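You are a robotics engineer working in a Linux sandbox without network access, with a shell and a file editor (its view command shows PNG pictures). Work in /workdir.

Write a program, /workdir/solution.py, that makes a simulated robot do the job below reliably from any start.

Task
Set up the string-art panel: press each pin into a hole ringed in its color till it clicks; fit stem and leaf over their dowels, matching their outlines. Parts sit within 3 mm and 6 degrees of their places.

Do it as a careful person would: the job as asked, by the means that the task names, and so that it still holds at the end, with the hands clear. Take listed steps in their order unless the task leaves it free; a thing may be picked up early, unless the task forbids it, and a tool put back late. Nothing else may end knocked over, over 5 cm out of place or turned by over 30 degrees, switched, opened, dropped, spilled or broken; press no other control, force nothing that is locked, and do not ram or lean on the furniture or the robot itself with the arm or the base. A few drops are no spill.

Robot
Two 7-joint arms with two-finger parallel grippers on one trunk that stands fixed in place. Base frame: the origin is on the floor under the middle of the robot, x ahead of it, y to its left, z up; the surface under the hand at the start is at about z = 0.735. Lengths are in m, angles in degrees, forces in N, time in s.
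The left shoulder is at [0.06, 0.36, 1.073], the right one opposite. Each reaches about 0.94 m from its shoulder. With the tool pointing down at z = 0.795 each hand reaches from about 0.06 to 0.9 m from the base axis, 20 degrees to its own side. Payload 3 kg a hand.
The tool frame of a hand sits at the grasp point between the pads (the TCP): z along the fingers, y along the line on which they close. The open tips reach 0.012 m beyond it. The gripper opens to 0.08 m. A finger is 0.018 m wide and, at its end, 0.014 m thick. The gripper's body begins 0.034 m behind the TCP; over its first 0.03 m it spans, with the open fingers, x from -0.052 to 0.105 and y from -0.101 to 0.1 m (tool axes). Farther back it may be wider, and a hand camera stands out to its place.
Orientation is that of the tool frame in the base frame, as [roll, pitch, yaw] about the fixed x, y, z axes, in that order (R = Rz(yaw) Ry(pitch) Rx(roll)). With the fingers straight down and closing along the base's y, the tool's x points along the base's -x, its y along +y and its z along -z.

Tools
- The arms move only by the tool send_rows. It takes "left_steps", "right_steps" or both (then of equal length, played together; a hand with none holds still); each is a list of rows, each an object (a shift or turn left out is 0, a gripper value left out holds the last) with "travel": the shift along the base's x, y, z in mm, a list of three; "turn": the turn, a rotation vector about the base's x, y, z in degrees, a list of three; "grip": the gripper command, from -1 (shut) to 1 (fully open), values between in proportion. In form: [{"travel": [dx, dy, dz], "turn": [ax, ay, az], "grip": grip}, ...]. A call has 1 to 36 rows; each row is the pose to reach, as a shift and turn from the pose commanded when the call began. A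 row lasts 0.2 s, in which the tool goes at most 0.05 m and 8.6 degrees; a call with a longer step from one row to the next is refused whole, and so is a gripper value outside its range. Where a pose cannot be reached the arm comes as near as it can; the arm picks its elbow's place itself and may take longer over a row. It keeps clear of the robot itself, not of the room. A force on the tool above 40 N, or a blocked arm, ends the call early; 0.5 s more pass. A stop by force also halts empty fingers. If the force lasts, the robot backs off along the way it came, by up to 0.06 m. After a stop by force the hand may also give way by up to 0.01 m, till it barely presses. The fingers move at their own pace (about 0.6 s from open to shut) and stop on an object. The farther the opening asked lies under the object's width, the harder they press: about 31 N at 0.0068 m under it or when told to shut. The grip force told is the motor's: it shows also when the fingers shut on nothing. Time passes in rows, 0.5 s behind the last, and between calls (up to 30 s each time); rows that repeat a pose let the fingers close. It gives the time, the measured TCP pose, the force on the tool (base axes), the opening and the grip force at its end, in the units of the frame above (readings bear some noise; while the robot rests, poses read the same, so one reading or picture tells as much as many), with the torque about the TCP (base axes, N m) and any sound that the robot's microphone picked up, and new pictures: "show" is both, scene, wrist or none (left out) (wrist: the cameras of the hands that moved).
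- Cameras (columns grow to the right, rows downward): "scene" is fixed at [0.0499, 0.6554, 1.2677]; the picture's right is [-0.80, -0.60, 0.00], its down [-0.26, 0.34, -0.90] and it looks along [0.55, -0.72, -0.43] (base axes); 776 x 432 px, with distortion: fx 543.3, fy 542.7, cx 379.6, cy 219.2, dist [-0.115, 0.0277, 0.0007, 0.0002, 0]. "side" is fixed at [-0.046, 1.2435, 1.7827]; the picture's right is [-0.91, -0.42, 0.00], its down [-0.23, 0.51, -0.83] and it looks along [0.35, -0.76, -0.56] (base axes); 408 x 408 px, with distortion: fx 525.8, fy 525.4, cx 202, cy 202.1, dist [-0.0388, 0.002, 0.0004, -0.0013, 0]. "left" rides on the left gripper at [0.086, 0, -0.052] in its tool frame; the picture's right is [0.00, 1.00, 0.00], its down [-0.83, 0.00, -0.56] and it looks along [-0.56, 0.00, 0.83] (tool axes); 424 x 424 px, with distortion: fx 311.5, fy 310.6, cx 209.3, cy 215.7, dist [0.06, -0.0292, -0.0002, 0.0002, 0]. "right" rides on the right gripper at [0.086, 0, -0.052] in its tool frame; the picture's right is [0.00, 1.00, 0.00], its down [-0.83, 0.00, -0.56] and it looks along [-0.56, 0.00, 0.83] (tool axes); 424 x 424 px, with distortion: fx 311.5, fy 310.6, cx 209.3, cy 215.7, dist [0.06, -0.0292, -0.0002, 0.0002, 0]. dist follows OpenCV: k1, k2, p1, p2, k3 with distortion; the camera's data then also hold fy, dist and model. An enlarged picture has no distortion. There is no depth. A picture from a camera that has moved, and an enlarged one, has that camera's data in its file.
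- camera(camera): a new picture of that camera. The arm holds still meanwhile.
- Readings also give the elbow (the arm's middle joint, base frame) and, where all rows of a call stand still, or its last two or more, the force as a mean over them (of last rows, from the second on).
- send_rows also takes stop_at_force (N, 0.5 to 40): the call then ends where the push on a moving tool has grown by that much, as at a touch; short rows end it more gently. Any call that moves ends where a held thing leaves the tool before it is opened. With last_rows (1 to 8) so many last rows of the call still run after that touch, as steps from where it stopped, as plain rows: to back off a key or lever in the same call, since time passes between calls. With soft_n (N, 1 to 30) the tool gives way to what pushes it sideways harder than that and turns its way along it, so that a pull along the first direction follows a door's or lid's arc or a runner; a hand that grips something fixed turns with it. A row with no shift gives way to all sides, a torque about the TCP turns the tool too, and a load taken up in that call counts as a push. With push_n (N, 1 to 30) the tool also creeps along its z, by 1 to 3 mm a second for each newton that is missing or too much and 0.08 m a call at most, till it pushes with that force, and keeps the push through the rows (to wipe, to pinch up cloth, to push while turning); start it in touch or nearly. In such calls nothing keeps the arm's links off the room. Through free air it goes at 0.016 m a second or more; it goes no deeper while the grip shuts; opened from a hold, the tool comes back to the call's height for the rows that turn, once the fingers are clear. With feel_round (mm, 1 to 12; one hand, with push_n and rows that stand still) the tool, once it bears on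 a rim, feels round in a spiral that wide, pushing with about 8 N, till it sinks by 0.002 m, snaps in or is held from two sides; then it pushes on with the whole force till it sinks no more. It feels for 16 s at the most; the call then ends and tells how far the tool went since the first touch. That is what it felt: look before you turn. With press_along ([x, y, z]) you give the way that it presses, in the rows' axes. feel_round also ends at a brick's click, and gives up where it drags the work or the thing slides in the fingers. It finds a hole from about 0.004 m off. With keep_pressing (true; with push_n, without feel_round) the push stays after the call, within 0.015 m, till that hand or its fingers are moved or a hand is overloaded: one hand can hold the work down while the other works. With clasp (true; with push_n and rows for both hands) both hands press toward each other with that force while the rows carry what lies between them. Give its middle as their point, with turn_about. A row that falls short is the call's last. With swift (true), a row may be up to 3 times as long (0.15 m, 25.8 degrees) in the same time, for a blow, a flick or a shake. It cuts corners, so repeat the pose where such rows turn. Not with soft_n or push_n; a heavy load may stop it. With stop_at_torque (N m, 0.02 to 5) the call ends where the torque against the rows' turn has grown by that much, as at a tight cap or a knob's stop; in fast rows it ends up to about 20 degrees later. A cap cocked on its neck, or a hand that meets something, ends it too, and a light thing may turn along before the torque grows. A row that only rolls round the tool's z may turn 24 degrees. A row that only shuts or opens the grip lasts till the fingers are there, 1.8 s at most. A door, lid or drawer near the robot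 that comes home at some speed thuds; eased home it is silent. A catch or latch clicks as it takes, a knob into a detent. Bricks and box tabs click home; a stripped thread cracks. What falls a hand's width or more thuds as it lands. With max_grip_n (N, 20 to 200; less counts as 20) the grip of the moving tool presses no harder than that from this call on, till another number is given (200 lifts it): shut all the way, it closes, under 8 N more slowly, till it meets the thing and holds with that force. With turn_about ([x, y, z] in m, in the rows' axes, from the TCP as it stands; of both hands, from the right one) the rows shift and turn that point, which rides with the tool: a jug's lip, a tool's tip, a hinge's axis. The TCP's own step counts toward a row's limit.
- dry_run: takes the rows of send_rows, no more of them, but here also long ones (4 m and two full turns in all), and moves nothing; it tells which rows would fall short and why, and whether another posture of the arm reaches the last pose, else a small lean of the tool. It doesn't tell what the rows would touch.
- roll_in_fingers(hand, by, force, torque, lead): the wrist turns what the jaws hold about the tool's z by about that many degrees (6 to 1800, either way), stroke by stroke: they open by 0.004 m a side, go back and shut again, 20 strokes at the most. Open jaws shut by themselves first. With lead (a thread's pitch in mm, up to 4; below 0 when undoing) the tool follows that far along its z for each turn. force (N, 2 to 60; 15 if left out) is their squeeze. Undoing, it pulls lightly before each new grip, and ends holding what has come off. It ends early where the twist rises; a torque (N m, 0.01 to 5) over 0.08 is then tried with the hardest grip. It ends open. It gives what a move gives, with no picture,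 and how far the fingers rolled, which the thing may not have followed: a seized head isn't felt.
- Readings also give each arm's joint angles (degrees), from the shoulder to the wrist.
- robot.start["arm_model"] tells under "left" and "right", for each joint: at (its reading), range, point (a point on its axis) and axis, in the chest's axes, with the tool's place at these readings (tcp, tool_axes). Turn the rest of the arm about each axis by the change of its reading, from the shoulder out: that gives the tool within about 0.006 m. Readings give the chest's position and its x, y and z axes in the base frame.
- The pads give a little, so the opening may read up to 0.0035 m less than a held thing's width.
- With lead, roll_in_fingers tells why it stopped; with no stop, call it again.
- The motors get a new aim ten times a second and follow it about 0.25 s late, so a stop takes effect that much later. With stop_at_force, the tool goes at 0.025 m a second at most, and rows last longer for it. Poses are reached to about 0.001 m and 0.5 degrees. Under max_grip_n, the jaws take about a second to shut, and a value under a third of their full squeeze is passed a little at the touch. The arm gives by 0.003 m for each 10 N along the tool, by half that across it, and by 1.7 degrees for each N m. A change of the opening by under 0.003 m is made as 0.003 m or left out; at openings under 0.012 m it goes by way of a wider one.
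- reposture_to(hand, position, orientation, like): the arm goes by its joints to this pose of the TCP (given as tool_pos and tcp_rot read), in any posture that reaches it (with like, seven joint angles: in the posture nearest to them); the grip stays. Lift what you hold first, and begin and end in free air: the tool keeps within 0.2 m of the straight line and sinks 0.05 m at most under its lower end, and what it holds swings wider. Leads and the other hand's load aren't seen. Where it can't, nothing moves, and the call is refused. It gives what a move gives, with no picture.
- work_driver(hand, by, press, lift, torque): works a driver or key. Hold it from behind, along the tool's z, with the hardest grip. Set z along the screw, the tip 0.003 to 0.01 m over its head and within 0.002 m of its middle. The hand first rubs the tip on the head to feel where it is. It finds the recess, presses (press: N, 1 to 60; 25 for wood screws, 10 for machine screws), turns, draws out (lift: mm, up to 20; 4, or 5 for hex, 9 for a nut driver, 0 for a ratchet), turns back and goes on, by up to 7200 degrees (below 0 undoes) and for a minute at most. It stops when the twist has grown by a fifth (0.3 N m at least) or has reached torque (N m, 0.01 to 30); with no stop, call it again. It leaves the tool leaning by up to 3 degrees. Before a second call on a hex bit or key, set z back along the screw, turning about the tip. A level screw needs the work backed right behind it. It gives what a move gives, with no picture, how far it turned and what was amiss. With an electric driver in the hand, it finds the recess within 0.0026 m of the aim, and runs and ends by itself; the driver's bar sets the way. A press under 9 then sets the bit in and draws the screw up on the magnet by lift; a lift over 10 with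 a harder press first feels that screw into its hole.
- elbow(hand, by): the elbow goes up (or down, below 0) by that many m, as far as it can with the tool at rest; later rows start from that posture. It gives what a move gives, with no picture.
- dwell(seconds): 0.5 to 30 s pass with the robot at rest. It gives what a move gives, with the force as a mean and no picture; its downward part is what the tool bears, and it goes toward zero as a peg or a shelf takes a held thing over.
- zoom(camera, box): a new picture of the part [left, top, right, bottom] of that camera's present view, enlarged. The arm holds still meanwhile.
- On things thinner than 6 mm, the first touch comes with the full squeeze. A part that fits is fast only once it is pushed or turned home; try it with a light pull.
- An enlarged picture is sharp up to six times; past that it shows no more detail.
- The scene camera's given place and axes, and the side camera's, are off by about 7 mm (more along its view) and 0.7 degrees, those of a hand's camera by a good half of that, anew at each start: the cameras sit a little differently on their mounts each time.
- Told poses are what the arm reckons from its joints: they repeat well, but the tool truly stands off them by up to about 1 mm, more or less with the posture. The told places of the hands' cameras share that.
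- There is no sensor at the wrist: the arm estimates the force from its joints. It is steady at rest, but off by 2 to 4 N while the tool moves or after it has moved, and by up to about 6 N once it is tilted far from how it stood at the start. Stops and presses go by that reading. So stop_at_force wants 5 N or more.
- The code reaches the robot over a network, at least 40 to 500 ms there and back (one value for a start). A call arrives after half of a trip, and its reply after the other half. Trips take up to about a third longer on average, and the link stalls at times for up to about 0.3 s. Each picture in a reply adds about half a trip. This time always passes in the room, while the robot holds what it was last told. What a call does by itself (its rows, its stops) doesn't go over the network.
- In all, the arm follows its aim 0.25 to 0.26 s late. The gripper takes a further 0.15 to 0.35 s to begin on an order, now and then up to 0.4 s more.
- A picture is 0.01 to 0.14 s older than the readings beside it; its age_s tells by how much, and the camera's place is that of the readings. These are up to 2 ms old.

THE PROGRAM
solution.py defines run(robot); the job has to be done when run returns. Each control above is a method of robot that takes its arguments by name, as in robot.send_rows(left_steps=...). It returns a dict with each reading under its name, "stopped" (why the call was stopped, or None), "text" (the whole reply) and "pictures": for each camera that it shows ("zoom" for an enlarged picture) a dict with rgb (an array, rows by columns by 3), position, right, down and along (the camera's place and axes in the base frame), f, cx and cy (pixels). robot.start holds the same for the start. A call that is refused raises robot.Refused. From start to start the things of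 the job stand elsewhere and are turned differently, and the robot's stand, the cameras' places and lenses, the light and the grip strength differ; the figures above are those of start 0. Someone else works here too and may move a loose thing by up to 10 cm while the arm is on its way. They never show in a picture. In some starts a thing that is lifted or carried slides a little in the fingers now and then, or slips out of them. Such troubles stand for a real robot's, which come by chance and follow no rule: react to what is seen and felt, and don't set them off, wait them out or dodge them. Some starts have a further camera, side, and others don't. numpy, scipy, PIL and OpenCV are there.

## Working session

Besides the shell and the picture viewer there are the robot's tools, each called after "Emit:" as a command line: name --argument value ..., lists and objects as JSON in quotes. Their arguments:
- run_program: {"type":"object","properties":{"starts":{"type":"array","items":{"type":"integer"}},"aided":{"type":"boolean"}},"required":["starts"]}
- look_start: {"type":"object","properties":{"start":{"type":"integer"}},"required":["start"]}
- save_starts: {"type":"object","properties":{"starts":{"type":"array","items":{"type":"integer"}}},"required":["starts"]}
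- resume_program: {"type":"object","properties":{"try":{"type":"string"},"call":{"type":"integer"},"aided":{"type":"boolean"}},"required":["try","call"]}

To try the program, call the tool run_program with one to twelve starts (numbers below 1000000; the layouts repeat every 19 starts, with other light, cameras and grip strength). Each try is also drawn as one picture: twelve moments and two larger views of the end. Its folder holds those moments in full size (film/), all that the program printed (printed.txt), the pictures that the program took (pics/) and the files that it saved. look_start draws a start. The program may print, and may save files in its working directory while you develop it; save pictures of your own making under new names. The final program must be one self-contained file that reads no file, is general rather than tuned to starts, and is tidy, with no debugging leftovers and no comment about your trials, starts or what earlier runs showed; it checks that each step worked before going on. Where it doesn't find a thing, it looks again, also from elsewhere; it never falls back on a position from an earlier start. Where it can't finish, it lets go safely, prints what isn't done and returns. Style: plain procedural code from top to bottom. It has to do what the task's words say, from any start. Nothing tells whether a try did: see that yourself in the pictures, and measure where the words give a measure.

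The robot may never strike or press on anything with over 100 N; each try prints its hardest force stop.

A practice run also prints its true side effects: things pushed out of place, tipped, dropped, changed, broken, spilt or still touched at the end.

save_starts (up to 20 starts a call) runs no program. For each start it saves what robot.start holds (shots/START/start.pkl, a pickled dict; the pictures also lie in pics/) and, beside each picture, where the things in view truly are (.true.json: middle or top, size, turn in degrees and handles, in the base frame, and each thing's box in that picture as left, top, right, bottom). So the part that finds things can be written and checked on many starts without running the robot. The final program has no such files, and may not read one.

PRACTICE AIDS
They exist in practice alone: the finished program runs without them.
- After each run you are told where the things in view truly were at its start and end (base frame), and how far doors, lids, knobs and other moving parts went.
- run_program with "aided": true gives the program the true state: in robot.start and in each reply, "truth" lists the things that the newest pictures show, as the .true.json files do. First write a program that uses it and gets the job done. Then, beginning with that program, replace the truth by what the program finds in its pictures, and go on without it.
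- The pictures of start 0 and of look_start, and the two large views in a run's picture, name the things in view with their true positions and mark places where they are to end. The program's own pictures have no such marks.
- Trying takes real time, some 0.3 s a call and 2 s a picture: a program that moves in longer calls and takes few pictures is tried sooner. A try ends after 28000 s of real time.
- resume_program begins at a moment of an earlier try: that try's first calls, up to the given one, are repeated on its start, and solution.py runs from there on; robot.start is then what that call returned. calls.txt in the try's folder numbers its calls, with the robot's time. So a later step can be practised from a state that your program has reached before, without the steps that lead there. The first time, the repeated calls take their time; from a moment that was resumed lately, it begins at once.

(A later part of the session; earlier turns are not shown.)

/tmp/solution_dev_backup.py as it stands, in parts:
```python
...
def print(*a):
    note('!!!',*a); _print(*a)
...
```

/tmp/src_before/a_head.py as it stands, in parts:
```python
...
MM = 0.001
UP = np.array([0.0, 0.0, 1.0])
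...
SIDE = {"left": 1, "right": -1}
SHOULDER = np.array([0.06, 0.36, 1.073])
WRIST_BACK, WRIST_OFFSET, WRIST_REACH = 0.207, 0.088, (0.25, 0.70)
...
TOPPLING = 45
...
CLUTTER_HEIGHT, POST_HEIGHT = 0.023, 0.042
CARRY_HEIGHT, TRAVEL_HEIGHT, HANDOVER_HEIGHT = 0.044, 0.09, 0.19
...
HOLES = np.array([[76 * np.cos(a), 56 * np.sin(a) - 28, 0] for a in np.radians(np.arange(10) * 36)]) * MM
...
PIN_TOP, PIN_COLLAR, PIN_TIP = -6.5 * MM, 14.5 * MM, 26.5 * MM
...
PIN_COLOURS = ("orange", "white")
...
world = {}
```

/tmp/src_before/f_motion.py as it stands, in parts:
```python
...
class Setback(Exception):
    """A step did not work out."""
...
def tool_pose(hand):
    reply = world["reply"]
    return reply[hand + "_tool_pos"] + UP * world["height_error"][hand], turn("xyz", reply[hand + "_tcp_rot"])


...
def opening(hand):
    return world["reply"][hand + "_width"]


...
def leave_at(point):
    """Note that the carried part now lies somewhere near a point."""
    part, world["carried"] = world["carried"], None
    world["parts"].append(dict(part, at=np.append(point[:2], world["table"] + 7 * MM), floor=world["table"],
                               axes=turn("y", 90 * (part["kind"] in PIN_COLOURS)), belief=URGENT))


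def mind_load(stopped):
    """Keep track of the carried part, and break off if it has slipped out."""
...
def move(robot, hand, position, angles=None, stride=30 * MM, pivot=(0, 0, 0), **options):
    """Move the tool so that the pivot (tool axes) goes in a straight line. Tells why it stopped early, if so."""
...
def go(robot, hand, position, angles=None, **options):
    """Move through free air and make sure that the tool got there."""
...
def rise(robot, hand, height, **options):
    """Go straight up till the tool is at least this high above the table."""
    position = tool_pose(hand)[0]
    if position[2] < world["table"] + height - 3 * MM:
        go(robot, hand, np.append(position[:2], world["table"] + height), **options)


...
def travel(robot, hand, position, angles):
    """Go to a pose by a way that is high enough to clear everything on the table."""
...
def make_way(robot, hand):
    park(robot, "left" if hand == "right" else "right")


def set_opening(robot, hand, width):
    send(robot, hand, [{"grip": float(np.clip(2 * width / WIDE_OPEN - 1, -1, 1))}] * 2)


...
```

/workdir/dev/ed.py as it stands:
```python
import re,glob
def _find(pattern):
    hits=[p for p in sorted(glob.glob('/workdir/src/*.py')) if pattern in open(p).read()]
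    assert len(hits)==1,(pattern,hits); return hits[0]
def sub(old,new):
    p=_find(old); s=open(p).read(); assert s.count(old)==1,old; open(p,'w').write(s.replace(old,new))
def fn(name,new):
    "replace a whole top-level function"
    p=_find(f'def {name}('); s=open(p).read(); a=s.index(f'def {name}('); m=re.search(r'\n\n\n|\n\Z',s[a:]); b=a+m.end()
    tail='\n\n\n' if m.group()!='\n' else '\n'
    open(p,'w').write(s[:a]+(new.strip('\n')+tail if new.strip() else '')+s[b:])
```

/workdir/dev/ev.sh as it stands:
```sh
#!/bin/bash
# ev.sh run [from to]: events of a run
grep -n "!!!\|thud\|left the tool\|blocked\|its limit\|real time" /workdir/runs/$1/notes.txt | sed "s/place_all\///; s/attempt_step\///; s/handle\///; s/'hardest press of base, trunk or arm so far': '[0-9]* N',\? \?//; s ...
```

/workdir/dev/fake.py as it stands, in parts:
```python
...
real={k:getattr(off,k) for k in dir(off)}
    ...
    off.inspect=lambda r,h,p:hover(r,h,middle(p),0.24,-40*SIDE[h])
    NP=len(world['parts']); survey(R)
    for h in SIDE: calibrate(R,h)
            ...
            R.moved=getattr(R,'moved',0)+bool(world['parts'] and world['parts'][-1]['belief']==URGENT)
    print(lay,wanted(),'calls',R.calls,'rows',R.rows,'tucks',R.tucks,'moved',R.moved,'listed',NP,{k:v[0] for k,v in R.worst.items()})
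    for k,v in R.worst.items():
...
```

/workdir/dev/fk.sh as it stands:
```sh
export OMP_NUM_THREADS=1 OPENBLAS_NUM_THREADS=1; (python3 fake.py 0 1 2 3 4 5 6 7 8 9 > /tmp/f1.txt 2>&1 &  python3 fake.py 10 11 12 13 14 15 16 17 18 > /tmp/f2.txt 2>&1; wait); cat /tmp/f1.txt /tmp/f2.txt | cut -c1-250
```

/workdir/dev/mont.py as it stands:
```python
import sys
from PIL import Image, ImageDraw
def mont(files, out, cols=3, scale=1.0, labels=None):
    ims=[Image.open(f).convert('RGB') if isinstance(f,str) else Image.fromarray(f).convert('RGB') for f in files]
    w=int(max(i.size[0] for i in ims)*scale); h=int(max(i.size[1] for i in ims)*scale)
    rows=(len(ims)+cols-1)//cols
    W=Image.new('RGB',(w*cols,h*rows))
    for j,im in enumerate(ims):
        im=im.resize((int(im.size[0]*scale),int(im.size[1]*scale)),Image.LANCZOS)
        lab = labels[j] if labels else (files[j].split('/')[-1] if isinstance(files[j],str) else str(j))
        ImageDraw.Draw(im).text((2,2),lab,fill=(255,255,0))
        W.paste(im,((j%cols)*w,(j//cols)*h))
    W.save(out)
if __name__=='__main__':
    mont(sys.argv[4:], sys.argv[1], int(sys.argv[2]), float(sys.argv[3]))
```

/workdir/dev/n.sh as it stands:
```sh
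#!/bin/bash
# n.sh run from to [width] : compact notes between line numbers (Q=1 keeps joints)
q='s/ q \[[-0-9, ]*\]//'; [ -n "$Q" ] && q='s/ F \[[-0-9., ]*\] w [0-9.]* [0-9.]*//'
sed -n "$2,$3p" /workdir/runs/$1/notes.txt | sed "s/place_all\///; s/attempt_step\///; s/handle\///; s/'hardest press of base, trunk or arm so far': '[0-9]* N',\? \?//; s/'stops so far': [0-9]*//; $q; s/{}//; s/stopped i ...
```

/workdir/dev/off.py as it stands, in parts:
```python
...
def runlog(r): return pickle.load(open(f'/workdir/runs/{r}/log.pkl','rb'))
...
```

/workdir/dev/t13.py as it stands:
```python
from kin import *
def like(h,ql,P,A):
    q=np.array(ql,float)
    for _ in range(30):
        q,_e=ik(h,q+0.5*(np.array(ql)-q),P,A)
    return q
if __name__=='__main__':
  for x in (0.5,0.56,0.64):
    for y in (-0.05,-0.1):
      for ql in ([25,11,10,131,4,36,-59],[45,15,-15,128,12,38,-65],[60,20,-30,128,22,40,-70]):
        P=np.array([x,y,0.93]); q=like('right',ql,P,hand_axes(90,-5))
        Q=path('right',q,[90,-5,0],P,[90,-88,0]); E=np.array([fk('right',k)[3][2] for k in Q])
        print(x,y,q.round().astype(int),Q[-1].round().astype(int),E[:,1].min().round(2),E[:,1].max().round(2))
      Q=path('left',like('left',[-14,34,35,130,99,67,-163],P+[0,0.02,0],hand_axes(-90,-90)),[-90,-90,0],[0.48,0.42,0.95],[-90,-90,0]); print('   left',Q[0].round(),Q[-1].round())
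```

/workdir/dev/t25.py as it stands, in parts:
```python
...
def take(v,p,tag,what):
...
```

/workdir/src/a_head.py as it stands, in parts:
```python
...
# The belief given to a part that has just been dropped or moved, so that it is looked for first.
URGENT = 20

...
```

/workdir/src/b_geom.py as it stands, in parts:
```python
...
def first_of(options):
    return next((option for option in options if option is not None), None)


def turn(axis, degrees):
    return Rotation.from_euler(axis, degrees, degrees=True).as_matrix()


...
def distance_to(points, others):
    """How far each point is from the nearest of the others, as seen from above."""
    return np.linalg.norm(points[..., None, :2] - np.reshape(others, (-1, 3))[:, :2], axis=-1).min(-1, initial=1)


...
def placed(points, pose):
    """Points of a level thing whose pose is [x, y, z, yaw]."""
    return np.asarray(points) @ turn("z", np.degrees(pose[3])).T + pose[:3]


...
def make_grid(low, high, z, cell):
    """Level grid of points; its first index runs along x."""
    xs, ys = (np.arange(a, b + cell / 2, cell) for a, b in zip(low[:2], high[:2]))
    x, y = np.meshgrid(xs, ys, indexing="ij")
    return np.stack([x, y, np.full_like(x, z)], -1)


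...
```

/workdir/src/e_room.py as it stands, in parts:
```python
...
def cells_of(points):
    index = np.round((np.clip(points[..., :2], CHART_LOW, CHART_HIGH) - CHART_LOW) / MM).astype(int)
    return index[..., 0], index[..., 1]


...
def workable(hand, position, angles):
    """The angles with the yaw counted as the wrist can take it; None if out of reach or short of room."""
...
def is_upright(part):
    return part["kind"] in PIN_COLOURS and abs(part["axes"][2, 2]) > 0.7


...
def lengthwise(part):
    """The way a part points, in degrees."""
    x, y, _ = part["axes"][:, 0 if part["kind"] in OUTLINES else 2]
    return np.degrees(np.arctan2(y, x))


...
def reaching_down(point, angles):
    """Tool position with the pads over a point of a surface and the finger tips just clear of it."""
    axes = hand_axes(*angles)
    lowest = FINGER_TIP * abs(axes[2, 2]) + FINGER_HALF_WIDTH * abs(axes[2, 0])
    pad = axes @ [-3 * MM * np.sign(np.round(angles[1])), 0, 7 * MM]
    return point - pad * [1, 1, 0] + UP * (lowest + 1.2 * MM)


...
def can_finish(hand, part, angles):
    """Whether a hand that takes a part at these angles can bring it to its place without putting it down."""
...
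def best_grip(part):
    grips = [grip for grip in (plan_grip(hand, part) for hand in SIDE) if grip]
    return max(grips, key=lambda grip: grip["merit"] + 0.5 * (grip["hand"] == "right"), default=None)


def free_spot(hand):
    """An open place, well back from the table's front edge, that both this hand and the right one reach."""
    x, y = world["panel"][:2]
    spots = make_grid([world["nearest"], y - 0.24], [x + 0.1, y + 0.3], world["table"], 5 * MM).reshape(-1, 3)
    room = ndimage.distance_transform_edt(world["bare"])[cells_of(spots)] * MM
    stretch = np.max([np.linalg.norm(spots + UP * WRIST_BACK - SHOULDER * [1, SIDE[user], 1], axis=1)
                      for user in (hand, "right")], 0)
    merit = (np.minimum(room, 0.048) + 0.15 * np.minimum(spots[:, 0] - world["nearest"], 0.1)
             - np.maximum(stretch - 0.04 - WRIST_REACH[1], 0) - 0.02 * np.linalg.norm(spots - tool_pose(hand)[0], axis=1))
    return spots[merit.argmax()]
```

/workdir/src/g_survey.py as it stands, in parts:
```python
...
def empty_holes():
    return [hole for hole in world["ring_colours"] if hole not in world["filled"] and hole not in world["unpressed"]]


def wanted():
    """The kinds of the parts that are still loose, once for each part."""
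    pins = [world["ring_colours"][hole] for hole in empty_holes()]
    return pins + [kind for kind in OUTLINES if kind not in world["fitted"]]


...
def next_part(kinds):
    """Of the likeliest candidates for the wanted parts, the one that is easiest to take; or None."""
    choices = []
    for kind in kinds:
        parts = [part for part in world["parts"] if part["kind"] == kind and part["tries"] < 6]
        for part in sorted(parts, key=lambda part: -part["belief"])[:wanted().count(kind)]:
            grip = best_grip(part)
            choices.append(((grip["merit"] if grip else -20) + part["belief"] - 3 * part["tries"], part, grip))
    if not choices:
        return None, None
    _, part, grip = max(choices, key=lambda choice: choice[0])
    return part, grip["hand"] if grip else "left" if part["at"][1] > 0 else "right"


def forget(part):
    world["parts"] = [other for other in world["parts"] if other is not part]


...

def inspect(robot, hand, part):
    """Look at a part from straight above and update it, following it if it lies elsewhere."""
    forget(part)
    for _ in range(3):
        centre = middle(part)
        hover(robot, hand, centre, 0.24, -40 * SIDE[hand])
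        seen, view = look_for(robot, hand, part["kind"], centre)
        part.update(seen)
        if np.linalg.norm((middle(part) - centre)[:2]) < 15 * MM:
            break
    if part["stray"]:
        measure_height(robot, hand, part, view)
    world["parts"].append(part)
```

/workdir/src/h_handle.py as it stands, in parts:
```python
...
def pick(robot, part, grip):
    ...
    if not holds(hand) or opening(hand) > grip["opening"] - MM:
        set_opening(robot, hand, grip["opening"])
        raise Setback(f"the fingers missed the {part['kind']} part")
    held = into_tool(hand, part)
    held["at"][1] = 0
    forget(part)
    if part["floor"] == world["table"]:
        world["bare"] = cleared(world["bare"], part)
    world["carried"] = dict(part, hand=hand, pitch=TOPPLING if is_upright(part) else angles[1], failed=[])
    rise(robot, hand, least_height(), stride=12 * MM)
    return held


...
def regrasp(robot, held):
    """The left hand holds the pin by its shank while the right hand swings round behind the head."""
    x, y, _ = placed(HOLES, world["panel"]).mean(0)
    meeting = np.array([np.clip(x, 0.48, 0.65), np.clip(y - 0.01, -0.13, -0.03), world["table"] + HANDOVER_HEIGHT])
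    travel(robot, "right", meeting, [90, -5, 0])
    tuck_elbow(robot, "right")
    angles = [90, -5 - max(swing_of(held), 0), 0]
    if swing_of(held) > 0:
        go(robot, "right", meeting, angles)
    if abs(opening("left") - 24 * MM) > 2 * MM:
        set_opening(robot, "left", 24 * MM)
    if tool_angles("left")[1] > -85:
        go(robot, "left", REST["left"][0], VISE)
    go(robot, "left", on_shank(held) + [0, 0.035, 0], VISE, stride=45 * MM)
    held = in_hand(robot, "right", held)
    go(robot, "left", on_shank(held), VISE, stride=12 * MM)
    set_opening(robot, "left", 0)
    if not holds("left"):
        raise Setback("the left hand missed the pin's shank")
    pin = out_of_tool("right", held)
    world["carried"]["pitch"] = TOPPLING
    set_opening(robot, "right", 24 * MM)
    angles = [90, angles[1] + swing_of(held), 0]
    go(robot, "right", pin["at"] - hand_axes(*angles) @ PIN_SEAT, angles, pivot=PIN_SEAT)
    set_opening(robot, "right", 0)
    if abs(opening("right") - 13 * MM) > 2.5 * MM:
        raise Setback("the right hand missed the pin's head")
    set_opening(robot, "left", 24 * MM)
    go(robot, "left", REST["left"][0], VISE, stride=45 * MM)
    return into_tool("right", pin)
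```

```bash
cd /workdir; for r in 020_start22 020_start28; do dev/n.sh $r 1 3000 150 | grep " pick/grip . 2.* 3[0-9]\.[0-9]\|pick/rise\| put_down/grip" | grep -v "pick/grip" | tail -12; echo; done; for r in runs/020_*; do echo $r $(grep -c "put_down/set_opening" $r/notes.txt); done
```

```text
916 1530.1 pick/rise R 4 [0.6645 -0.3806 0.7787] [-8.3 0.0 -0.0] F [0.9 0.0 0.2] w 0.0538 32.2 
919 1534.7 put_down/grip R 2 [0.6647 -0.3792 0.7483] [-8.3 -0.1 -0.0] F [-1.1 0.0 0.5] w 0.0637 0.1 
929 1550.9 pick/rise R 4 [0.6644 -0.3797 0.7794] [-8.4 -0.2 -0.0] F [0.9 0.6 0.0] w 0.0538 32.2 
932 1555.5 put_down/grip R 2 [0.6643 -0.3795 0.7479] [-8.3 -0.2 -0.0] F [-0.9 0.4 -0.6] w 0.0637 0.1 
942 1571.8 pick/rise R 4 [0.664 -0.3776 0.778] [-8.5 0.1 0.3] F [-0.6 -0.1 -0.2] w 0.0538 32.0 
945 1576.3 put_down/grip R 2 [0.6646 -0.3789 0.7475] [-8.5 0.0 0.3] F [-0.7 0.3 -0.2] w 0.0637 0.2 
976 1629.1 pick/rise R 4 [0.6656 -0.379 0.7782] [-7.9 0.2 -0.2] F [-0.3 -1.0 -1.4] w 0.0538 31.8 
979 1633.8 put_down/grip R 2 [0.665 -0.3793 0.7481] [-7.9 0.1 -0.2] F [0.0 0.2 0.3] w 0.0637 0.0 
989 1649.8 pick/rise R 4 [0.6648 -0.3781 0.7784] [-8.2 0.1 0.0] F [0.1 0.1 0.7] w 0.0538 32.5 
992 1654.5 put_down/grip R 2 [0.6646 -0.3784 0.7473] [-8.2 0.1 0.0] F [-0.2 -0.6 1.6] w 0.0637 0.1 
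1002 1670.7 pick/rise R 4 [0.6644 -0.3792 0.7784] [-7.8 0.1 -0.3] F [0.4 1.0 -0.1] w 0.0538 32.4 
1005 1675.4 put_down/grip R 2 [0.6642 -0.3795 0.7483] [-7.9 0.1 -0.3] F [-0.5 -0.6 1.6] w 0.0637 0.1 

796 1313.4 pick/rise R 4 [0.6686 -0.2465 0.7791] [-11.6 -0.2 0.2] F [0.0 2.0 0.4] w 0.0322 26.2 
799 1317.6 put_down/grip R 2 [0.6679 -0.2466 0.7484] [-11.6 -0.2 0.2] F [-0.7 1.4 1.2] w 0.0422 0.1 
809 1333.1 pick/rise R 4 [0.6683 -0.2455 0.7794] [-12.0 0.2 0.2] F [-1.4 0.6 -0.5] w 0.0322 25.6 
812 1337.5 put_down/grip R 2 [0.6681 -0.2453 0.7488] [-12.0 0.2 0.2] F [-0.4 1.8 -0.3] w 0.0422 0.1 
822 1353.1 pick/rise R 4 [0.6675 -0.2445 0.7799] [-12.0 0.1 0.3] F [-0.7 0.8 -0.1] w 0.0322 25.8 
825 1357.5 put_down/grip R 2 [0.6675 -0.2459 0.7487] [-12.0 0.1 0.3] F [-0.8 1.6 2.6] w 0.0422 0.1 
835 1372.3 pick/rise R 4 [0.668 -0.2453 0.7792] [-11.7 0.1 -0.2] F [0.3 2.4 0.6] w 0.0322 25.9 
838 1376.5 put_down/grip R 2 [0.6679 -0.2462 0.748] [-11.7 0.1 -0.2] F [-0.7 3.2 2.4] w 0.0422 0.2 
848 1392.1 pick/rise R 4 [0.6676 -0.2454 0.779] [-11.7 0.0 0.3] F [1.0 2.0 1.0] w 0.0322 26.0 
851 1396.5 put_down/grip R 2 [0.6677 -0.2463 0.7482] [-11.7 0.0 0.3] F [-0.3 0.1 1.2] w 0.0422 0.1 
864 1415.5 pick/rise R 4 [0.4683 -0.2634 0.7789] [-3.1 0.1 0.1] F [-1.6 0.9 -1.4] w 0.0181 25.8 
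894 1458.1 pick/rise R 4 [0.4128 -0.3388 0.7791] [27.5 0.0 -0.0] F [-0.4 -0.6 -0.6] w 0.0266 26.7 

runs/020_start21 3
runs/020_start22 30
runs/020_start23 4
runs/020_start25 3
runs/020_start27 4
runs/020_start28 27
runs/020_start34 3
runs/020_start37 6
```

```bash
cd /workdir/dev; python3 - <<'E'
from ed import *
fn('free_spot','''
def lies_well(kind, spot, way):
    """Whether the right hand could take a part that points about this way straight from a spot to its place."""
    def finishes(way, skew):
        part = {"kind": kind, "axes": turn("z", way) @ turn("y", 90 * (kind in PIN_COLOURS))}
        angles = workable("right", spot + UP * 0.008, [way + skew, 0, 0])
        return angles is not None and can_finish("right", part, angles)
    return all(finishes(way + error, 0) or finishes(way + error, 180) for error in (-20, 0, 20))


def free_spots(hand):
    """Open places, well back from the table's front edge, that this hand and the right one reach; the best first."""
    x, y = world["panel"][:2]
    spots = make_grid([world["nearest"], y - 0.24], [x + 0.1, y + 0.3], world["table"], 5 * MM).reshape(-1, 3)
    room = ndimage.distance_transform_edt(world["bare"])[cells_of(spots)] * MM
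    stretch = np.max([np.linalg.norm(spots + UP * WRIST_BACK - SHOULDER * [1, SIDE[user], 1], axis=1)
                      for user in (hand, "right")], 0)
    merit = (np.minimum(room, 0.048) + 0.15 * np.minimum(spots[:, 0] - world["nearest"], 0.1)
             - np.maximum(stretch - 0.04 - WRIST_REACH[1], 0) - 0.02 * distance_to(spots, tool_pose(hand)[0]))
    for _ in range(8):
        spot = spots[merit.argmax()]
        merit[distance_to(spots, spot) < 0.03] = -1
        yield spot
''')
fn('put_down','''
def ways_down(hand):
    """Spots and hand angles for laying down the carried part. A pin held by one end is leant over to topple."""
    pitch = world["carried"]["pitch"]
    for spot, swing in itertools.product(free_spots(hand), sorted(range(-180, 180, 15), key=abs)):
        angles = [world["yaw"][hand] + swing, pitch, 0]
        angles = workable(hand, reaching_down(spot, angles) + UP * 0.012, angles)
        if angles is not None:
            yield spot, angles


def put_down(robot, hand):
    """Lay the carried part on an open place of the table, if possible so that it is easy to take."""
    make_way(robot, hand)
    part = world["carried"]
    easy = (way for way in ways_down(hand) if lies_well(part["kind"], way[0], way[1][0] + part["skew"]))
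    spot, angles = first_of(easy) or first_of(ways_down(hand)) or (next(free_spots(hand)), [0, 0, 0])
    position = reaching_down(spot, angles) + UP * 7 * MM * (part["pitch"] == TOPPLING)
    travel(robot, hand, position + UP * 0.032, angles)
    move(robot, hand, position, angles, stop_at_force=6)
    leave_at(spot)
    set_opening(robot, hand, max(opening(hand) + 10 * MM, 24 * MM))
    rise(robot, hand, TRAVEL_HEIGHT)
''')
sub('''    world["carried"] = dict(part, hand=hand, pitch=TOPPLING if is_upright(part) else angles[1], failed=[])
''','''    pitch, skew = (TOPPLING, 0) if is_upright(part) else (angles[1], lengthwise(part) - angles[0])
    world["carried"] = dict(part, hand=hand, pitch=pitch, skew=skew, failed=[])
''')
sub('''    world["carried"]["pitch"] = TOPPLING
''','''    world["carried"].update(pitch=TOPPLING, skew=0)
''')
E
python3 - <<'E'
s=open('fake.py').read()
s=s.replace("    NP=len(world['parts'])","""    def la(point):
        p=world['carried']; real['leave_at'](point); q=world['parts'][-1]; q['axes']=turn('z',world['yaw'][p['hand']]+p['skew'])@q['axes']@turn('y',9*(q['kind'] in PIN_COLOURS)); R.spots=getattr(R,'spots',[])+[(p['hand'][0],*np.round(point[:2],2).tolist())]
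    off.leave_at=la
    NP=len(world['parts'])""")
s=s.replace("{k:v[0] for k,v in R.worst.items()})","getattr(R,'spots',0))")
open('fake.py','w').write(s)
E
timeout 570 bash fk.sh
```

```text
0 [] calls 376 rows 2133 tucks 7 moved 3 listed 12 [('r', 0.67, -0.25), ('r', 0.67, -0.25), ('r', 0.57, -0.25)]
1 [] calls 351 rows 2011 tucks 8 moved 2 listed 12 [('r', 0.48, -0.24), ('r', 0.61, -0.26)]
2 [] calls 380 rows 2213 tucks 13 moved 3 listed 12 [('l', 0.46, -0.04), ('r', 0.66, -0.3), ('l', 0.46, -0.04)]
3 [] calls 416 rows 2474 tucks 9 moved 6 listed 12 [('r', 0.63, -0.38), ('r', 0.63, -0.38), ('l', 0.6, 0.06), ('r', 0.63, -0.38), ('r', 0.5, -0.38), ('r', 0.63, -0.38)]
4 [] calls 392 rows 2231 tucks 6 moved 4 listed 12 [('l', 0.46, -0.25), ('r', 0.6, -0.25), ('r', 0.6, -0.25), ('r', 0.6, -0.25)]
5 [] calls 363 rows 2052 tucks 10 moved 2 listed 12 [('l', 0.67, 0.01), ('r', 0.57, -0.29)]
6 [] calls 362 rows 2009 tucks 5 moved 2 listed 12 [('r', 0.46, -0.25), ('r', 0.44, -0.25)]
7 [] calls 387 rows 2129 tucks 11 moved 4 listed 12 [('r', 0.46, -0.25), ('r', 0.57, -0.25), ('r', 0.57, -0.25), ('r', 0.57, -0.25)]
     r limit (7.668, 'handle/pick/travel/go', [52, 1, -11, 166, 1, 13, -40])
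8 [] calls 392 rows 2256 tucks 12 moved 4 listed 12 [('l', 0.46, -0.25), ('r', 0.55, -0.25), ('r', 0.6, -0.25), ('r', 0.55, -0.25)]
9 [] calls 389 rows 2191 tucks 11 moved 4 listed 14 [('r', 0.67, -0.24), ('r', 0.54, -0.24), ('r', 0.54, -0.24), ('r', 0.62, -0.24)]
10 [] calls 389 rows 2268 tucks 9 moved 4 listed 12 [('r', 0.59, -0.36), ('l', 0.51, -0.03), ('r', 0.59, -0.36), ('r', 0.77, -0.37)]
11 [] calls 397 rows 2447 tucks 11 moved 4 listed 12 [('l', 0.55, -0.0), ('l', 0.55, -0.0), ('l', 0.55, -0.0), ('l', 0.55, -0.0)]
12 [] calls 362 rows 2050 tucks 8 moved 2 listed 12 [('r', 0.43, -0.31), ('r', 0.42, -0.1)]
     r limit (7.186, 'handle/pick/travel/go', [28, 0, -16, 167, 1, 13, -82])
13 [] calls 350 rows 1993 tucks 6 moved 1 listed 12 [('r', 0.67, -0.29)]
14 [] calls 406 rows 2392 tucks 10 moved 5 listed 12 [('l', 0.51, 0.01), ('r', 0.7, -0.25), ('l', 0.51, 0.01), ('r', 0.7, -0.25), ('r', 0.59, -0.25)]
15 [] calls 371 rows 2185 tucks 8 moved 3 listed 13 [('r', 0.55, -0.26), ('r', 0.55, -0.26), ('l', 0.44, -0.26)]
16 [] calls 371 rows 2075 tucks 7 moved 3 listed 12 [('r', 0.67, -0.25), ('r', 0.59, -0.25), ('r', 0.67, -0.25)]
17 [] calls 389 rows 2264 tucks 9 moved 4 listed 12 [('r', 0.66, -0.24), ('r', 0.69, -0.24), ('l', 0.51, 0.02), ('r', 0.69, -0.24)]
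18 [] calls 422 rows 2545 tucks 12 moved 6 listed 12 [('l', 0.53, -0.05), ('r', 0.68, -0.33), ('r', 0.71, -0.33), ('r', 0.77, -0.33), ('l', 0.53, -0.05), ('l', 0.53, -0.05)]
```

```bash
cd /workdir; for r in 020_start21 020_start22 020_start23 020_start25 020_start27 020_start34 020_start37 017_start33; do echo == $r; dev/ev.sh $r; grep -o "hardest press of base, trunk or arm so far': '[0-9]* N" runs/$r/notes.txt | tail -1;  grep -o "the hardest at [0-9]* N" runs/$r/notes.txt | tail -1; done
```

```text
== 020_start21
206:187 406.5 regrasp/travel R 14 [0.5614, -0.1277, 0.8861] [65.5, -4.0, -0.3] {'row 10 (right hand): the held thing left the tool
207:!!! the white part has slipped out of the fingers
285:258 551.8 insert_pin/travel R 7 [0.5537, -0.1542, 0.854] [63.0, 0.1, 0.0] {'row 5 (right hand): the held thing left the tool
286:!!! the orange part has slipped out of the fingers
816:!!! The panel is set up.
817:real time 1131.33185172081
== 020_start22
435:!!! the white part doesn't show under the hand
1170:!!! Not done: the leaf is not fitted
1171:real time 1154.224555015564
== 020_start23
490:!!! the white part doesn't show under the hand
687:!!! The panel is set up.
688:real time 955.3222877979279
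== 020_start25
404:364 627.5 regrasp/travel R 13 [0.47, -0.09, 0.9108] [85.6, -4.7, 0.1] {'row 11 (right hand): the held thing left the tool
405:!!! the white part has slipped out of the fingers
691:576 981.6 pick/rise R 4 [0.3524, -0.2733, 0.7795] [5.4, 12.1, -0.3] {'row 4 (right hand): the held thing left the tool
692:!!! the stem part has slipped out of the fingers
759:!!! The panel is set up.
760:real time 939.8867027759552
== 020_start27
576:511 810.6 regrasp L 12 [0.5056, 0.1356, 0.9448] [-89.5, -90.0, 0.1] {'row 5 (right hand): the held thing left the tool
577:!!! the white part has slipped out of the fingers
594:!!! no white part lies near [0.52 0.14]
751:!!! the leaf part doesn't show under the hand
784:!!! The panel is set up.
785:real time 908.1547722816467
== 020_start34
55:51 94.0 insert_pin/travel R 15 [0.5065, -0.0584, 0.8264] [53.2, -0.5, -0.5] {'row 9 (right hand): the held thing left the tool
56:!!! the white part has slipped out of the fingers
722:!!! The panel is set up.
723:real time 913.273099899292
== 020_start37
528:!!! the white part doesn't show under the hand
831:!!! The panel is set up.
832:real time 941.5649564266205
== 017_start33
377:!!! the fingers missed the white part
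852:!!! The panel is set up.
853:real time 929.8252899646759
```

```bash
cd /workdir; for a in 020_start21:206 020_start21:285 020_start25:404 020_start25:691 020_start27:576 020_start34:55 017_start29:68 017_start29:141; do r=${a%:*}; n=${a#*:}; echo == $a; dev/n.sh $r $n $((n+75)) 130 | grep "left the tool\|pick R\|pick L" | head -3; done
```

```text
== 020_start21:206
194 422.1 pick R 3 [0.4607 0.0824 0.7473] [-15.4 -0.2 -0.2] F [0.0 -0.7 0.3] w 0.0259 0.0 
244 517.8 pick R 3 [0.446 -0.0359 0.7473] [-15.0 -0.0 -0.0] F [-1.0 0.7 0.2] w 0.0259 0.0 
== 020_start21:285
266 572.5 pick R 3 [0.7371 0.0152 0.7472] [-12.3 0.0 -0.1] F [0.1 -0.2 0.8] w 0.0259 0.1 
311 661.8 pick R 2 [0.7658 -0.1602 0.7474] [22.7 -0.2 -0.0] F [0.9 -0.6 0.2] w 0.0299 0.0 
== 020_start25:404
371 641.0 pick R 3 [0.4055 0.1486 0.7488] [91.8 0.0 -0.0] F [0.6 1.1 2.6] w 0.0452 0.0 
387 670.8 pick R 3 [0.4465 -0.2558 0.7484] [-8.3 -0.2 -0.0] F [1.6 1.4 0.7] w 0.0264 0.1 
== 020_start25:691
584 993.4 pick R 2 [0.3425 -0.2793 0.7498] [4.6 11.9 0.1] F [0.7 1.8 1.8] w 0.0328 0.1 
613 1036.0 pick R 3 [0.532 -0.2813 0.7479] [-23.5 0.0 -0.2] F [-1.2 1.0 0.9] w 0.0396 0.2 
== 020_start27:576
== 020_start34:55
58 108.8 pick R 2 [0.6292 0.1435 0.7492] [-2.2 -0.1 -0.1] F [0.4 0.0 1.4] w 0.023 0.0 
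95 173.5 pick R 2 [0.6569 -0.1628 0.749] [17.7 0.0 0.0] F [-0.8 0.3 0.4] w 0.0261 0.0 
== 017_start29:68
73 131.1 pick R 2 [0.5149 -0.1713 0.7488] [101.8 -0.3 -0.0] F [0.2 0.8 1.0] w 0.026 0.0 
125 212.7 pick R 2 [0.4994 -0.0561 0.7481] [101.4 0.2 -0.2] F [-0.1 1.0 0.4] w 0.026 0.0 
== 017_start29:141
140 235.9 pick R 2 [0.5191 -0.0798 0.7481] [96.1 0.1 -0.0] F [-0.2 0.8 1.7] w 0.026 0.0 
```

```bash
cd /workdir/dev; cat > t32.py <<'E'
# where slipped pins landed (truth of later pictures)
from off import *
import re
for r in sys.argv[1:]:
    L=runlog(r); N=open(f'/workdir/runs/{r}/notes.txt').read().split('\n')
    for line in N:
        if 'left the tool' in line:
            n=int(line.split()[0]); 
            before=[t['centre'] for e in L if e['n']<n for t in e['truth'] or [] if 'pin' in t['name'] and 'holder' not in t['name']]
            new=[]
            for e in [e for e in L if e['n']>n][:5]:
                for t in e['truth'] or []:
                    if t['name']=='string pin' and all(math.dist(t['centre'],b)>0.006 for b in before+[x[1] for x in new]) and t['centre'][2]<0.79: new.append((e['n'],t['centre']))
            print(r,n,re.search(r'\[.*?\]',line).group(),line.split()[2][-20:],new[:3])
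E
python3 t32.py 020_start21 020_start25 020_start27 020_start34 017_start29 014_start20 014_start29
```

```text
020_start21 187 [0.5614, -0.1277, 0.8861] andle/regrasp/travel [(189, [0.587, -0.069, 0.759])]
020_start21 258 [0.5537, -0.1542, 0.854] le/insert_pin/travel [(260, [0.547, -0.218, 0.759])]
020_start25 364 [0.47, -0.09, 0.9108] andle/regrasp/travel [(366, [0.473, -0.026, 0.759]), (382, [0.436, -0.254, 0.741])]
020_start25 576 [0.3524, -0.2733, 0.7795] tep/handle/pick/rise []
020_start27 511 [0.5056, 0.1356, 0.9448] _step/handle/regrasp [(516, [0.542, -0.088, 0.76])]
020_start34 51 [0.5065, -0.0584, 0.8264] le/insert_pin/travel [(53, [0.516, -0.092, 0.759])]
017_start29 65 [0.6684, -0.1918, 0.8378] le/insert_pin/travel [(67, [0.67, -0.238, 0.76])]
017_start29 128 [0.54, -0.0759, 0.8198] andle/regrasp/travel [(131, [0.52, -0.089, 0.742])]
017_start29 597 [0.643, -0.1006, 0.8902] le/insert_pin/travel [(599, [0.641, -0.118, 0.769])]
014_start20 198 [0.5164, -0.0511, 0.8245] le/insert_pin/travel [(200, [0.502, -0.017, 0.76])]
014_start20 395 [0.4734, -0.2281, 0.8103] tep/handle/pick/rise [(398, [0.473, -0.244, 0.742])]
014_start20 461 [0.5618, -0.2489, 0.8251] ndle/put_down/travel [(464, [0.575, -0.257, 0.741])]
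014_start29 472 [0.5137, -0.1511, 0.7958] ndle/put_down/travel [(475, [0.509, -0.078, 0.742])]
014_start29 761 [0.5223, -0.0243, 0.8247] tep/handle/pick/rise [(763, [0.235, -0.056, 0.006])]
```

```bash
cd /workdir; for r in runs/020_* runs/017_*; do echo $r $(grep -o "'heard': .*" $r/notes.txt | sed "s/, 'hardest.*//; s/, 'stops.*//" | sed 's/[0-9.]\+/N/g' | sort | uniq -c | tr '\n' ';' | cut -c1-300) "press_pin:" $(grep -c "press_pin/rise" $r/notes.txt); done; grep "heard" runs/020_start23/notes.txt | sed "s/place_all\/attempt_step\///; s/ q \[[-0-9, ]*\]//" | cut -c1-220
```

```text
runs/020_start21 2 'heard': 'snap', 'stopped in row N (right hand)': 'it sank and bears again, or is held from two sides; the commanded pose is now the measured one'}; 8 'heard': 'snap'}; 2 'heard': 'thud', 'stopped in row N (right hand)': 'the held thing left the tool; the commanded pose is now the press_pin: 7
runs/020_start22 10 'heard': 'snap'}; press_pin: 7
runs/020_start23 1 'heard': 'snap', 'stopped in row N (right hand)': 'it sank and bears again, or is held from two sides; the commanded pose is now the measured one'}; 9 'heard': 'snap'}; press_pin: 5
runs/020_start25 10 'heard': 'snap'}; 1 'heard': 'thud', 'stopped in row N (right hand)': 'the held thing left the tool; the commanded pose is now the measured one'}; press_pin: 7
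runs/020_start27 10 'heard': 'snap'}; 1 'heard': 'thud', 'stopped in row N (right hand)': 'the held thing left the tool; the commanded pose is now the measured one'}; press_pin: 5
runs/020_start28 9 'heard': 'snap'}; press_pin: 5
runs/020_start34 10 'heard': 'snap'}; press_pin: 7
runs/020_start37 10 'heard': 'snap'}; press_pin: 9
runs/017_start29 1 'heard': 'snap', 'stopped in row N (right hand)': 'it sank and bears again, or is held from two sides; the commanded pose is now the measured one'}; 8 'heard': 'snap'}; 1 'heard': 'thud', 'stopped in row N (right hand)': 'the held thing left the tool; the commanded pose is now the press_pin: 8
runs/017_start30 10 'heard': 'snap'}; press_pin: 6
runs/017_start31 1 'heard': 'snap', 'stopped in row N (right hand)': 'it sank and bears again, or is held from two sides; the commanded pose is now the measured one'}; 9 'heard': 'snap'}; press_pin: 3
runs/017_start33 1 'heard': 'snap', 'stopped in row N (right hand)': 'it sank and bears again, or is held from two sides; the commanded pose is now the measured one'}; 9 'heard': 'snap'}; press_pin: 3
77 148.3 handle/insert_pin/press R 2 [0.5734, -0.1514, 0.7731] [49.8, 0.0, 0.6] F [0.6, 1.3, 10.6] w 0.0128 44.2 {'heard': 'snap'}
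126 231.9 press_pin/press/wiggle R 12 [0.5413, -0.1642, 0.786] [50.0, -0.4, 0.3] F [-0.8, 2.1, 9.4] w 0.0 34.3 {'heard': 'snap'}
174 314.1 press_pin/press R 2 [0.5089, -0.149, 0.7874] [49.8, -0.1, 0.3] F [-1.9, -2.0, 13.8] w 0.0 34.2 {'heard': 'snap'}
207 374.9 handle/insert_pin/press R 2 [0.5947, -0.0667, 0.7719] [49.7, -0.2, 0.5] F [0.4, 0.0, 10.4] w 0.0128 44.1 {'heard': 'snap'}
254 457.7 press_pin/press/wiggle R 12 [0.5939, -0.112, 0.7858] [50.0, -0.3, 0.1] F [0.1, 0.0, 7.5] w 0.0 34.1 {'heard': 'snap'}
326 591.8 press_pin/press/wiggle R 12 [0.5411, -0.0115, 0.7861] [49.7, -0.3, -0.0] F [-0.5, -0.4, 9.5] w 0.0 34.3 {'heard': 'snap'}
388 698.9 press_pin/press R 2 [0.5763, -0.0266, 0.7869] [50.1, -0.2, -0.1] F [-0.5, -1.2, 10.9] w 0.0 34.0 {'heard': 'snap'}
424 764.9 handle/insert_pin/press R 2 [0.5099, -0.0269, 0.7717] [50.1, -0.3, 0.6] F [-1.1, 2.5, 9.2] w 0.0128 43.9 {'heard': 'snap'}
482 886.4 handle/insert_pin/lower_in R 4 [0.4908, -0.0664, 0.7726] [50.8, -0.1, 0.2] F [-2.3, -0.1, 4.5] w 0.0128 44.0 {'stopped': 'stopped in row 4 (right hand): it sank and bears again, or is held from two sides; the c
536 978.9 handle/insert_pin/press R 2 [0.4911, -0.1144, 0.7722] [50.1, -0.2, -0.0] F [1.1, -0.4, 10.5] w 0.0128 44.1 {'heard': 'snap'}
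```

```bash
cd /workdir/dev; python3 - <<'E'
from ed import *
sub('''            choices.append(((grip["merit"] if grip else -20) + part["belief"] - 3 * part["tries"], part, grip))''',
'''            ease = max(grip["merit"], -20) if grip else -20
            choices.append((ease + part["belief"] - 3 * part["tries"], part, grip))''')
sub('URGENT = 20','URGENT = 50')
sub('''    travel(robot, "right", meeting, [90, -5, 0])
''','''    travel(robot, "right", np.append(meeting[:2], world["table"] + POST_HEIGHT + 0.024), [90, -5, 0])
    go(robot, "right", meeting)
''')
sub('''        raise Setback("the right hand missed the pin's head")
    set_opening(robot, "left", 24 * MM)
''','''        raise Setback("the right hand missed the pin's head")
    set_opening(robot, "left", 24 * MM)
    mind_load(None)
''')
sub('''    inspect(robot, hand, part)
    grip = best_grip(part)
''','''    inspect(robot, hand, part)
    hole = hole_holding(part)
    if hole is not None:
        forget(part)
        world["unpressed"][hole] = 0
        return
    grip = best_grip(part)
''')
sub('''def wanted():''','''def hole_holding(part):
    """The hole of its own colour into which a pin has dropped, or None."""
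    if part["axes"][2, 2] > -0.95 or part["at"][2] > world["panel"][2] + PIN_TIP - 3 * MM:
        return None
    return first_of(hole for hole in empty_holes() if world["ring_colours"][hole] == part["kind"]
                    and distance_to(part["at"], placed(HOLES[hole], world["panel"])) < 5 * MM)


def wanted():''')
E
cd ..; for r in runs/020_* runs/017_*; do echo $r pin-retry $(grep -c "insert_pin/over_the_panel/look" $r/notes.txt) cut-retry $(grep -c "fit_cutout/over_the_panel/look" $r/notes.txt) feel $(grep  "lower_in" $r/notes.txt | grep -c "sank\|felt\|gave up") cutfeel $(grep  "fit_cutout/lower_in" $r/notes.txt | grep -c "sank\|felt\|gave up")  repress $(grep -c "press_pin/over_the_panel/look" $r/notes.txt); done; dev/n.sh 020_start25 1 900 200 | grep "fit_cutout" | tail -32
```

```text
runs/020_start21 pin-retry 2 cut-retry 0 feel 3 cutfeel 0 repress 0
runs/020_start22 pin-retry 0 cut-retry 0 feel 0 cutfeel 0 repress 0
runs/020_start23 pin-retry 0 cut-retry 0 feel 3 cutfeel 0 repress 0
runs/020_start25 pin-retry 2 cut-retry 0 feel 1 cutfeel 0 repress 0
runs/020_start27 pin-retry 0 cut-retry 0 feel 0 cutfeel 0 repress 0
runs/020_start28 pin-retry 0 cut-retry 0 feel 0 cutfeel 0 repress 0
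runs/020_start34 pin-retry 0 cut-retry 0 feel 1 cutfeel 0 repress 0
runs/020_start37 pin-retry 0 cut-retry 0 feel 0 cutfeel 0 repress 0
runs/017_start29 pin-retry 5 cut-retry 0 feel 2 cutfeel 0 repress 0
runs/017_start30 pin-retry 0 cut-retry 0 feel 0 cutfeel 0 repress 0
runs/017_start31 pin-retry 0 cut-retry 0 feel 2 cutfeel 1 repress 0
runs/017_start33 pin-retry 0 cut-retry 0 feel 2 cutfeel 1 repress 0
589 fit_cutout/look zoom right [150 131 276 257]
590 fit_cutout/in_hand/in_hand/look zoom right [103 204 323 424]
591 1004.8 fit_cutout R 3 [0.5744 -0.1014 0.813] [-1.0 12.3 1.4] F [1.1 0.6 -0.2] w 0.0188 30.2 
592 1005.8 fit_cutout R 2 [0.5744 -0.1015 0.7984] [-1.0 12.3 1.4] F [0.6 -0.3 1.2] w 0.0188 29.7 
593 1007.7 fit_cutout/lower_in R 6 [0.5742 -0.1018 0.7816] [-1.0 12.1 1.9] F [0.8 1.4 -0.4] w 0.0188 30.0 
594 1010.0 fit_cutout/lower_in R 8 [0.5739 -0.1015 0.7685] [-1.0 12.1 1.9] F [-0.4 -1.2 1.0] w 0.0188 30.3 
595 1011.0 fit_cutout/press R 2 [0.5738 -0.1015 0.7679] [-0.9 12.1 1.8] F [-0.8 -1.4 5.2] w 0.0188 30.0 
596 1012.1 fit_cutout/press R 2 [0.5739 -0.1016 0.7679] [-1.0 12.1 1.6] F [-0.5 0.2 8.0] w 0.0188 30.0 
597 1013.1 fit_cutout/press R 2 [0.574 -0.1016 0.7678] [-1.0 12.1 1.6] F [-1.1 -2.5 12.4] w 0.0188 30.1 
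598 1014.2 fit_cutout/press R 2 [0.5741 -0.1017 0.7675] [-0.9 12.0 1.4] F [-1.2 -0.1 13.8] w 0.0188 30.2 
599 1015.3 fit_cutout/press R 2 [0.5742 -0.1017 0.7674] [-0.9 12.1 1.5] F [-3.2 -1.3 18.9] w 0.0188 29.4 
600 1016.7 fit_cutout/press R 4 [0.5741 -0.1016 0.7678] [-0.9 12.2 2.0] F [0.2 -0.2 1.9] w 0.0188 30.0 
601 1018.2 fit_cutout/let_go/grip R 2 [0.5741 -0.1016 0.7678] [-0.9 12.2 2.0] F [-0.1 -0.1 2.1] w 0.0268 0.0 
602 1019.8 fit_cutout/let_go/rise R 5 [0.5737 -0.1014 0.8249] [-0.9 12.2 2.0] F [0.3 1.2 0.0] w 0.0268 0.1 
603 fit_cutout/look zoom right [142 186 288 332]
616 1041.2 fit_cutout/travel R 8 [0.5837 -0.1661 0.8257] [-67.8 0.0 0.3] F [-0.5 -0.4 -0.4] w 0.0268 30.0 
617 fit_cutout/look zoom right [147 127 275 255]
618 fit_cutout/in_hand/in_hand/look zoom right [100 198 326 424]
619 1044.3 fit_cutout R 2 [0.5776 -0.1503 0.8112] [-67.6 0.3 0.5] F [0.4 0.7 -0.3] w 0.0268 29.8 
620 1045.3 fit_cutout R 2 [0.5776 -0.1505 0.7967] [-67.7 0.3 0.5] F [0.2 -0.9 -0.2] w 0.0268 30.5 
621 1047.2 fit_cutout/lower_in R 6 [0.5779 -0.1516 0.7796] [-67.6 0.3 -0.0] F [0.8 0.7 1.5] w 0.0268 30.3 
622 1049.5 fit_cutout/lower_in R 8 [0.5781 -0.1515 0.767] [-67.6 0.3 -0.0] F [0.9 0.0 -0.2] w 0.0268 29.8 
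623 1050.5 fit_cutout/press R 2 [0.5782 -0.1515 0.7662] [-67.6 0.3 -0.0] F [-0.2 -0.2 3.5] w 0.0268 30.6 
624 1051.6 fit_cutout/press R 2 [0.5786 -0.1515 0.7662] [-67.5 0.3 0.0] F [-1.5 1.0 5.8] w 0.0268 29.9 
625 1052.7 fit_cutout/press R 2 [0.5787 -0.1515 0.7661] [-67.5 0.3 0.0] F [-0.8 0.0 10.7] w 0.0268 29.6 
626 1053.8 fit_cutout/press R 2 [0.5787 -0.1515 0.7661] [-67.6 0.3 -0.0] F [-3.5 -0.7 13.8] w 0.0268 29.6 
627 1054.8 fit_cutout/press R 2 [0.5787 -0.1515 0.7661] [-67.6 0.3 -0.1] F [0.5 -1.3 14.2] w 0.0268 30.1 
628 1055.9 fit_cutout/press R 2 [0.5785 -0.1513 0.7653] [-67.6 0.2 -0.0] F [-1.4 0.1 17.7] w 0.0268 30.0 
629 1057.4 fit_cutout/press R 4 [0.5784 -0.1513 0.7653] [-67.6 0.3 -0.0] F [0.2 0.8 -0.1] w 0.0268 29.9 
630 1058.8 fit_cutout/let_go/grip R 2 [0.5784 -0.1513 0.7653] [-67.6 0.3 -0.0] F [0.1 0.6 -0.4] w 0.0348 0.0 
631 1060.6 fit_cutout/let_go/rise R 5 [0.5785 -0.1516 0.8255] [-67.6 0.3 -0.0] F [0.1 0.6 -1.6] w 0.0348 0.2 
632 fit_cutout/look zoom right [134 158 286 310]
```

```bash
cd /workdir; for r in 020_start21 020_start25 017_start29; do echo == $r; dev/n.sh $r 1 900 170 | grep -B3 "ins/over_the_panel/hover/travel" | grep -v "over_the_panel\|^--"; done; dev/n.sh 020_start23 1 900 200 | grep -B4 "lower_in.*\(sank\|felt\|gave\)" | cut -c1-160
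```

```text
== 020_start21
446 958.6 ins/travel R 7 [0.5931 -0.0638 0.8239] [50.1 0.4 0.4] F [0.0 -0.7 0.1] w 0.013 28.8 
447 960.2 ins/travel R 3 [0.5927 -0.0641 0.8079] [50.2 0.4 0.4] F [-0.2 1.0 -0.3] w 0.013 29.4 
448 ins/sight_ring/look zoom right [159 198 249 288]
452 968.4 ins/travel R 8 [0.5929 -0.0647 0.8247] [49.9 0.1 0.5] F [0.2 -0.9 0.9] w 0.013 28.9 
453 970.0 ins/travel R 3 [0.5927 -0.0649 0.8085] [49.9 0.1 0.5] F [-0.6 -1.6 0.8] w 0.013 29.6 
454 ins/sight_ring/look zoom right [160 197 250 287]
== 020_start25
402 703.5 ins/travel R 7 [0.4847 -0.021 0.825] [50.1 -0.2 0.6] F [0.7 0.9 1.3] w 0.0132 30.0 
403 704.7 ins/travel R 3 [0.4851 -0.0212 0.8094] [50.1 -0.2 0.6] F [-0.7 -0.3 -0.6] w 0.0132 29.9 
404 ins/sight_ring/look zoom right [168 193 256 281]
409 712.0 ins/travel R 8 [0.4835 -0.0229 0.8257] [49.9 -0.1 0.6] F [-0.7 0.7 0.4] w 0.0132 29.7 
410 713.3 ins/travel R 3 [0.4837 -0.0227 0.8091] [49.9 -0.1 0.6] F [-0.6 0.0 2.5] w 0.0132 29.9 
411 ins/sight_ring/look zoom right [168 194 256 282]
== 017_start29
235 ins/in_hand/in_hand/look zoom right [149 242 305 398]
   held orange [0.1 0.3 4.0] ax [0.005 0.004 1.0] d [-0.4 -0.3 0.2] m 0.83 s 0.00
236 430.7 ins/lower_in R 7 [0.5957 -0.1123 0.7855] [50.1 -0.4 0.3] F [0.5 -0.2 0.4] w 0.0128 43.6 
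237 432.3 ins/lower_in R 8 [0.596 -0.1126 0.7822] [50.1 -0.4 0.3] F [0.5 0.3 0.4] w 0.0128 44.1 {"row 5 (right hand): force
238 435.3 ins/lower_in R 4 [0.5953 -0.1129 0.7763] [50.1 -0.4 0.3] F [0.9 0.6 2.2] w 0.0128 43.9 {'row 4 (right hand): it sank and bears again or is held from t
--
369 ins/in_hand/in_hand/look zoom right [147 244 305 402]
   held orange [-0.1 0.3 2.9] ax [0.004 0.003 1.0] d [-0.1 0.1 -0.1] m 0.80 s 0.00
370 673.8 ins/lower_in R 7 [0.5764 -0.0274 0.7849] [50.1 -0.1 0.0] F [-1.7 -0.2 1.2] w 0.0128 43.8 
371 675.8 ins/lower_in R 8 [0.5758 -0.0272 0.7808] [50.1 -0.1 0.0] F [-1.4 -0.1 1.1] w 0.0128 44.2 {"row 6 (right hand): force
372 678.8 ins/lower_in R 4 [0.5756 -0.0276 0.7751] [50.2 -0.3 -0.0] F [-0.9 0.6 1.0] w 0.0128 44.2 {'row 4 (right hand): it sank and bears again or is held from
--
479 ins/in_hand/in_hand/look zoom right [148 241 304 397]
   held white [0.6 0.3 4.4] ax [0.004 0.001 1.0] d [-0.1 0.1 0.3] m 0.91 s 0.00
480 867.0 ins/lower_in R 7 [0.49 -0.0641 0.786] [49.9 -0.3 0.3] F [-1.2 -0.7 1.2] w 0.0128 44.6 
481 868.9 ins/lower_in R 8 [0.4898 -0.0641 0.7823] [49.9 -0.3 0.3] F [-0.9 0.1 1.7] w 0.0124 43.8 {"row 5 (right hand): force
482 886.4 ins/lower_in R 4 [0.4908 -0.0664 0.7726] [50.8 -0.1 0.2] F [-2.3 -0.1 4.5] w 0.0128 44.0 {'row 4 (right hand): it sank and bears again or is held from
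```

```bash
cd /workdir; awk 'length>120{print FILENAME":"FNR": "$0}' src/*.py
```

```text
src/e_room.py:119:     corners = box_points([-FINGER_HALF_WIDTH, 0, -8 * MM], [FINGER_HALF_WIDTH, 0, FINGER_TIP], 1) @ turn("y", angles[1]).T
src/e_room.py:170:                 merit = min(3 * play / MM - 3, play / MM, 4) - flaw - 0.3 * abs(slide) ** 0.5 - 2.2 * (slant == 0 and not direct)
src/i_place.py:119:         holes = [hole for hole in empty_holes() if world["ring_colours"][hole] == kind and hole_angles(hand, hole) is not None]
```

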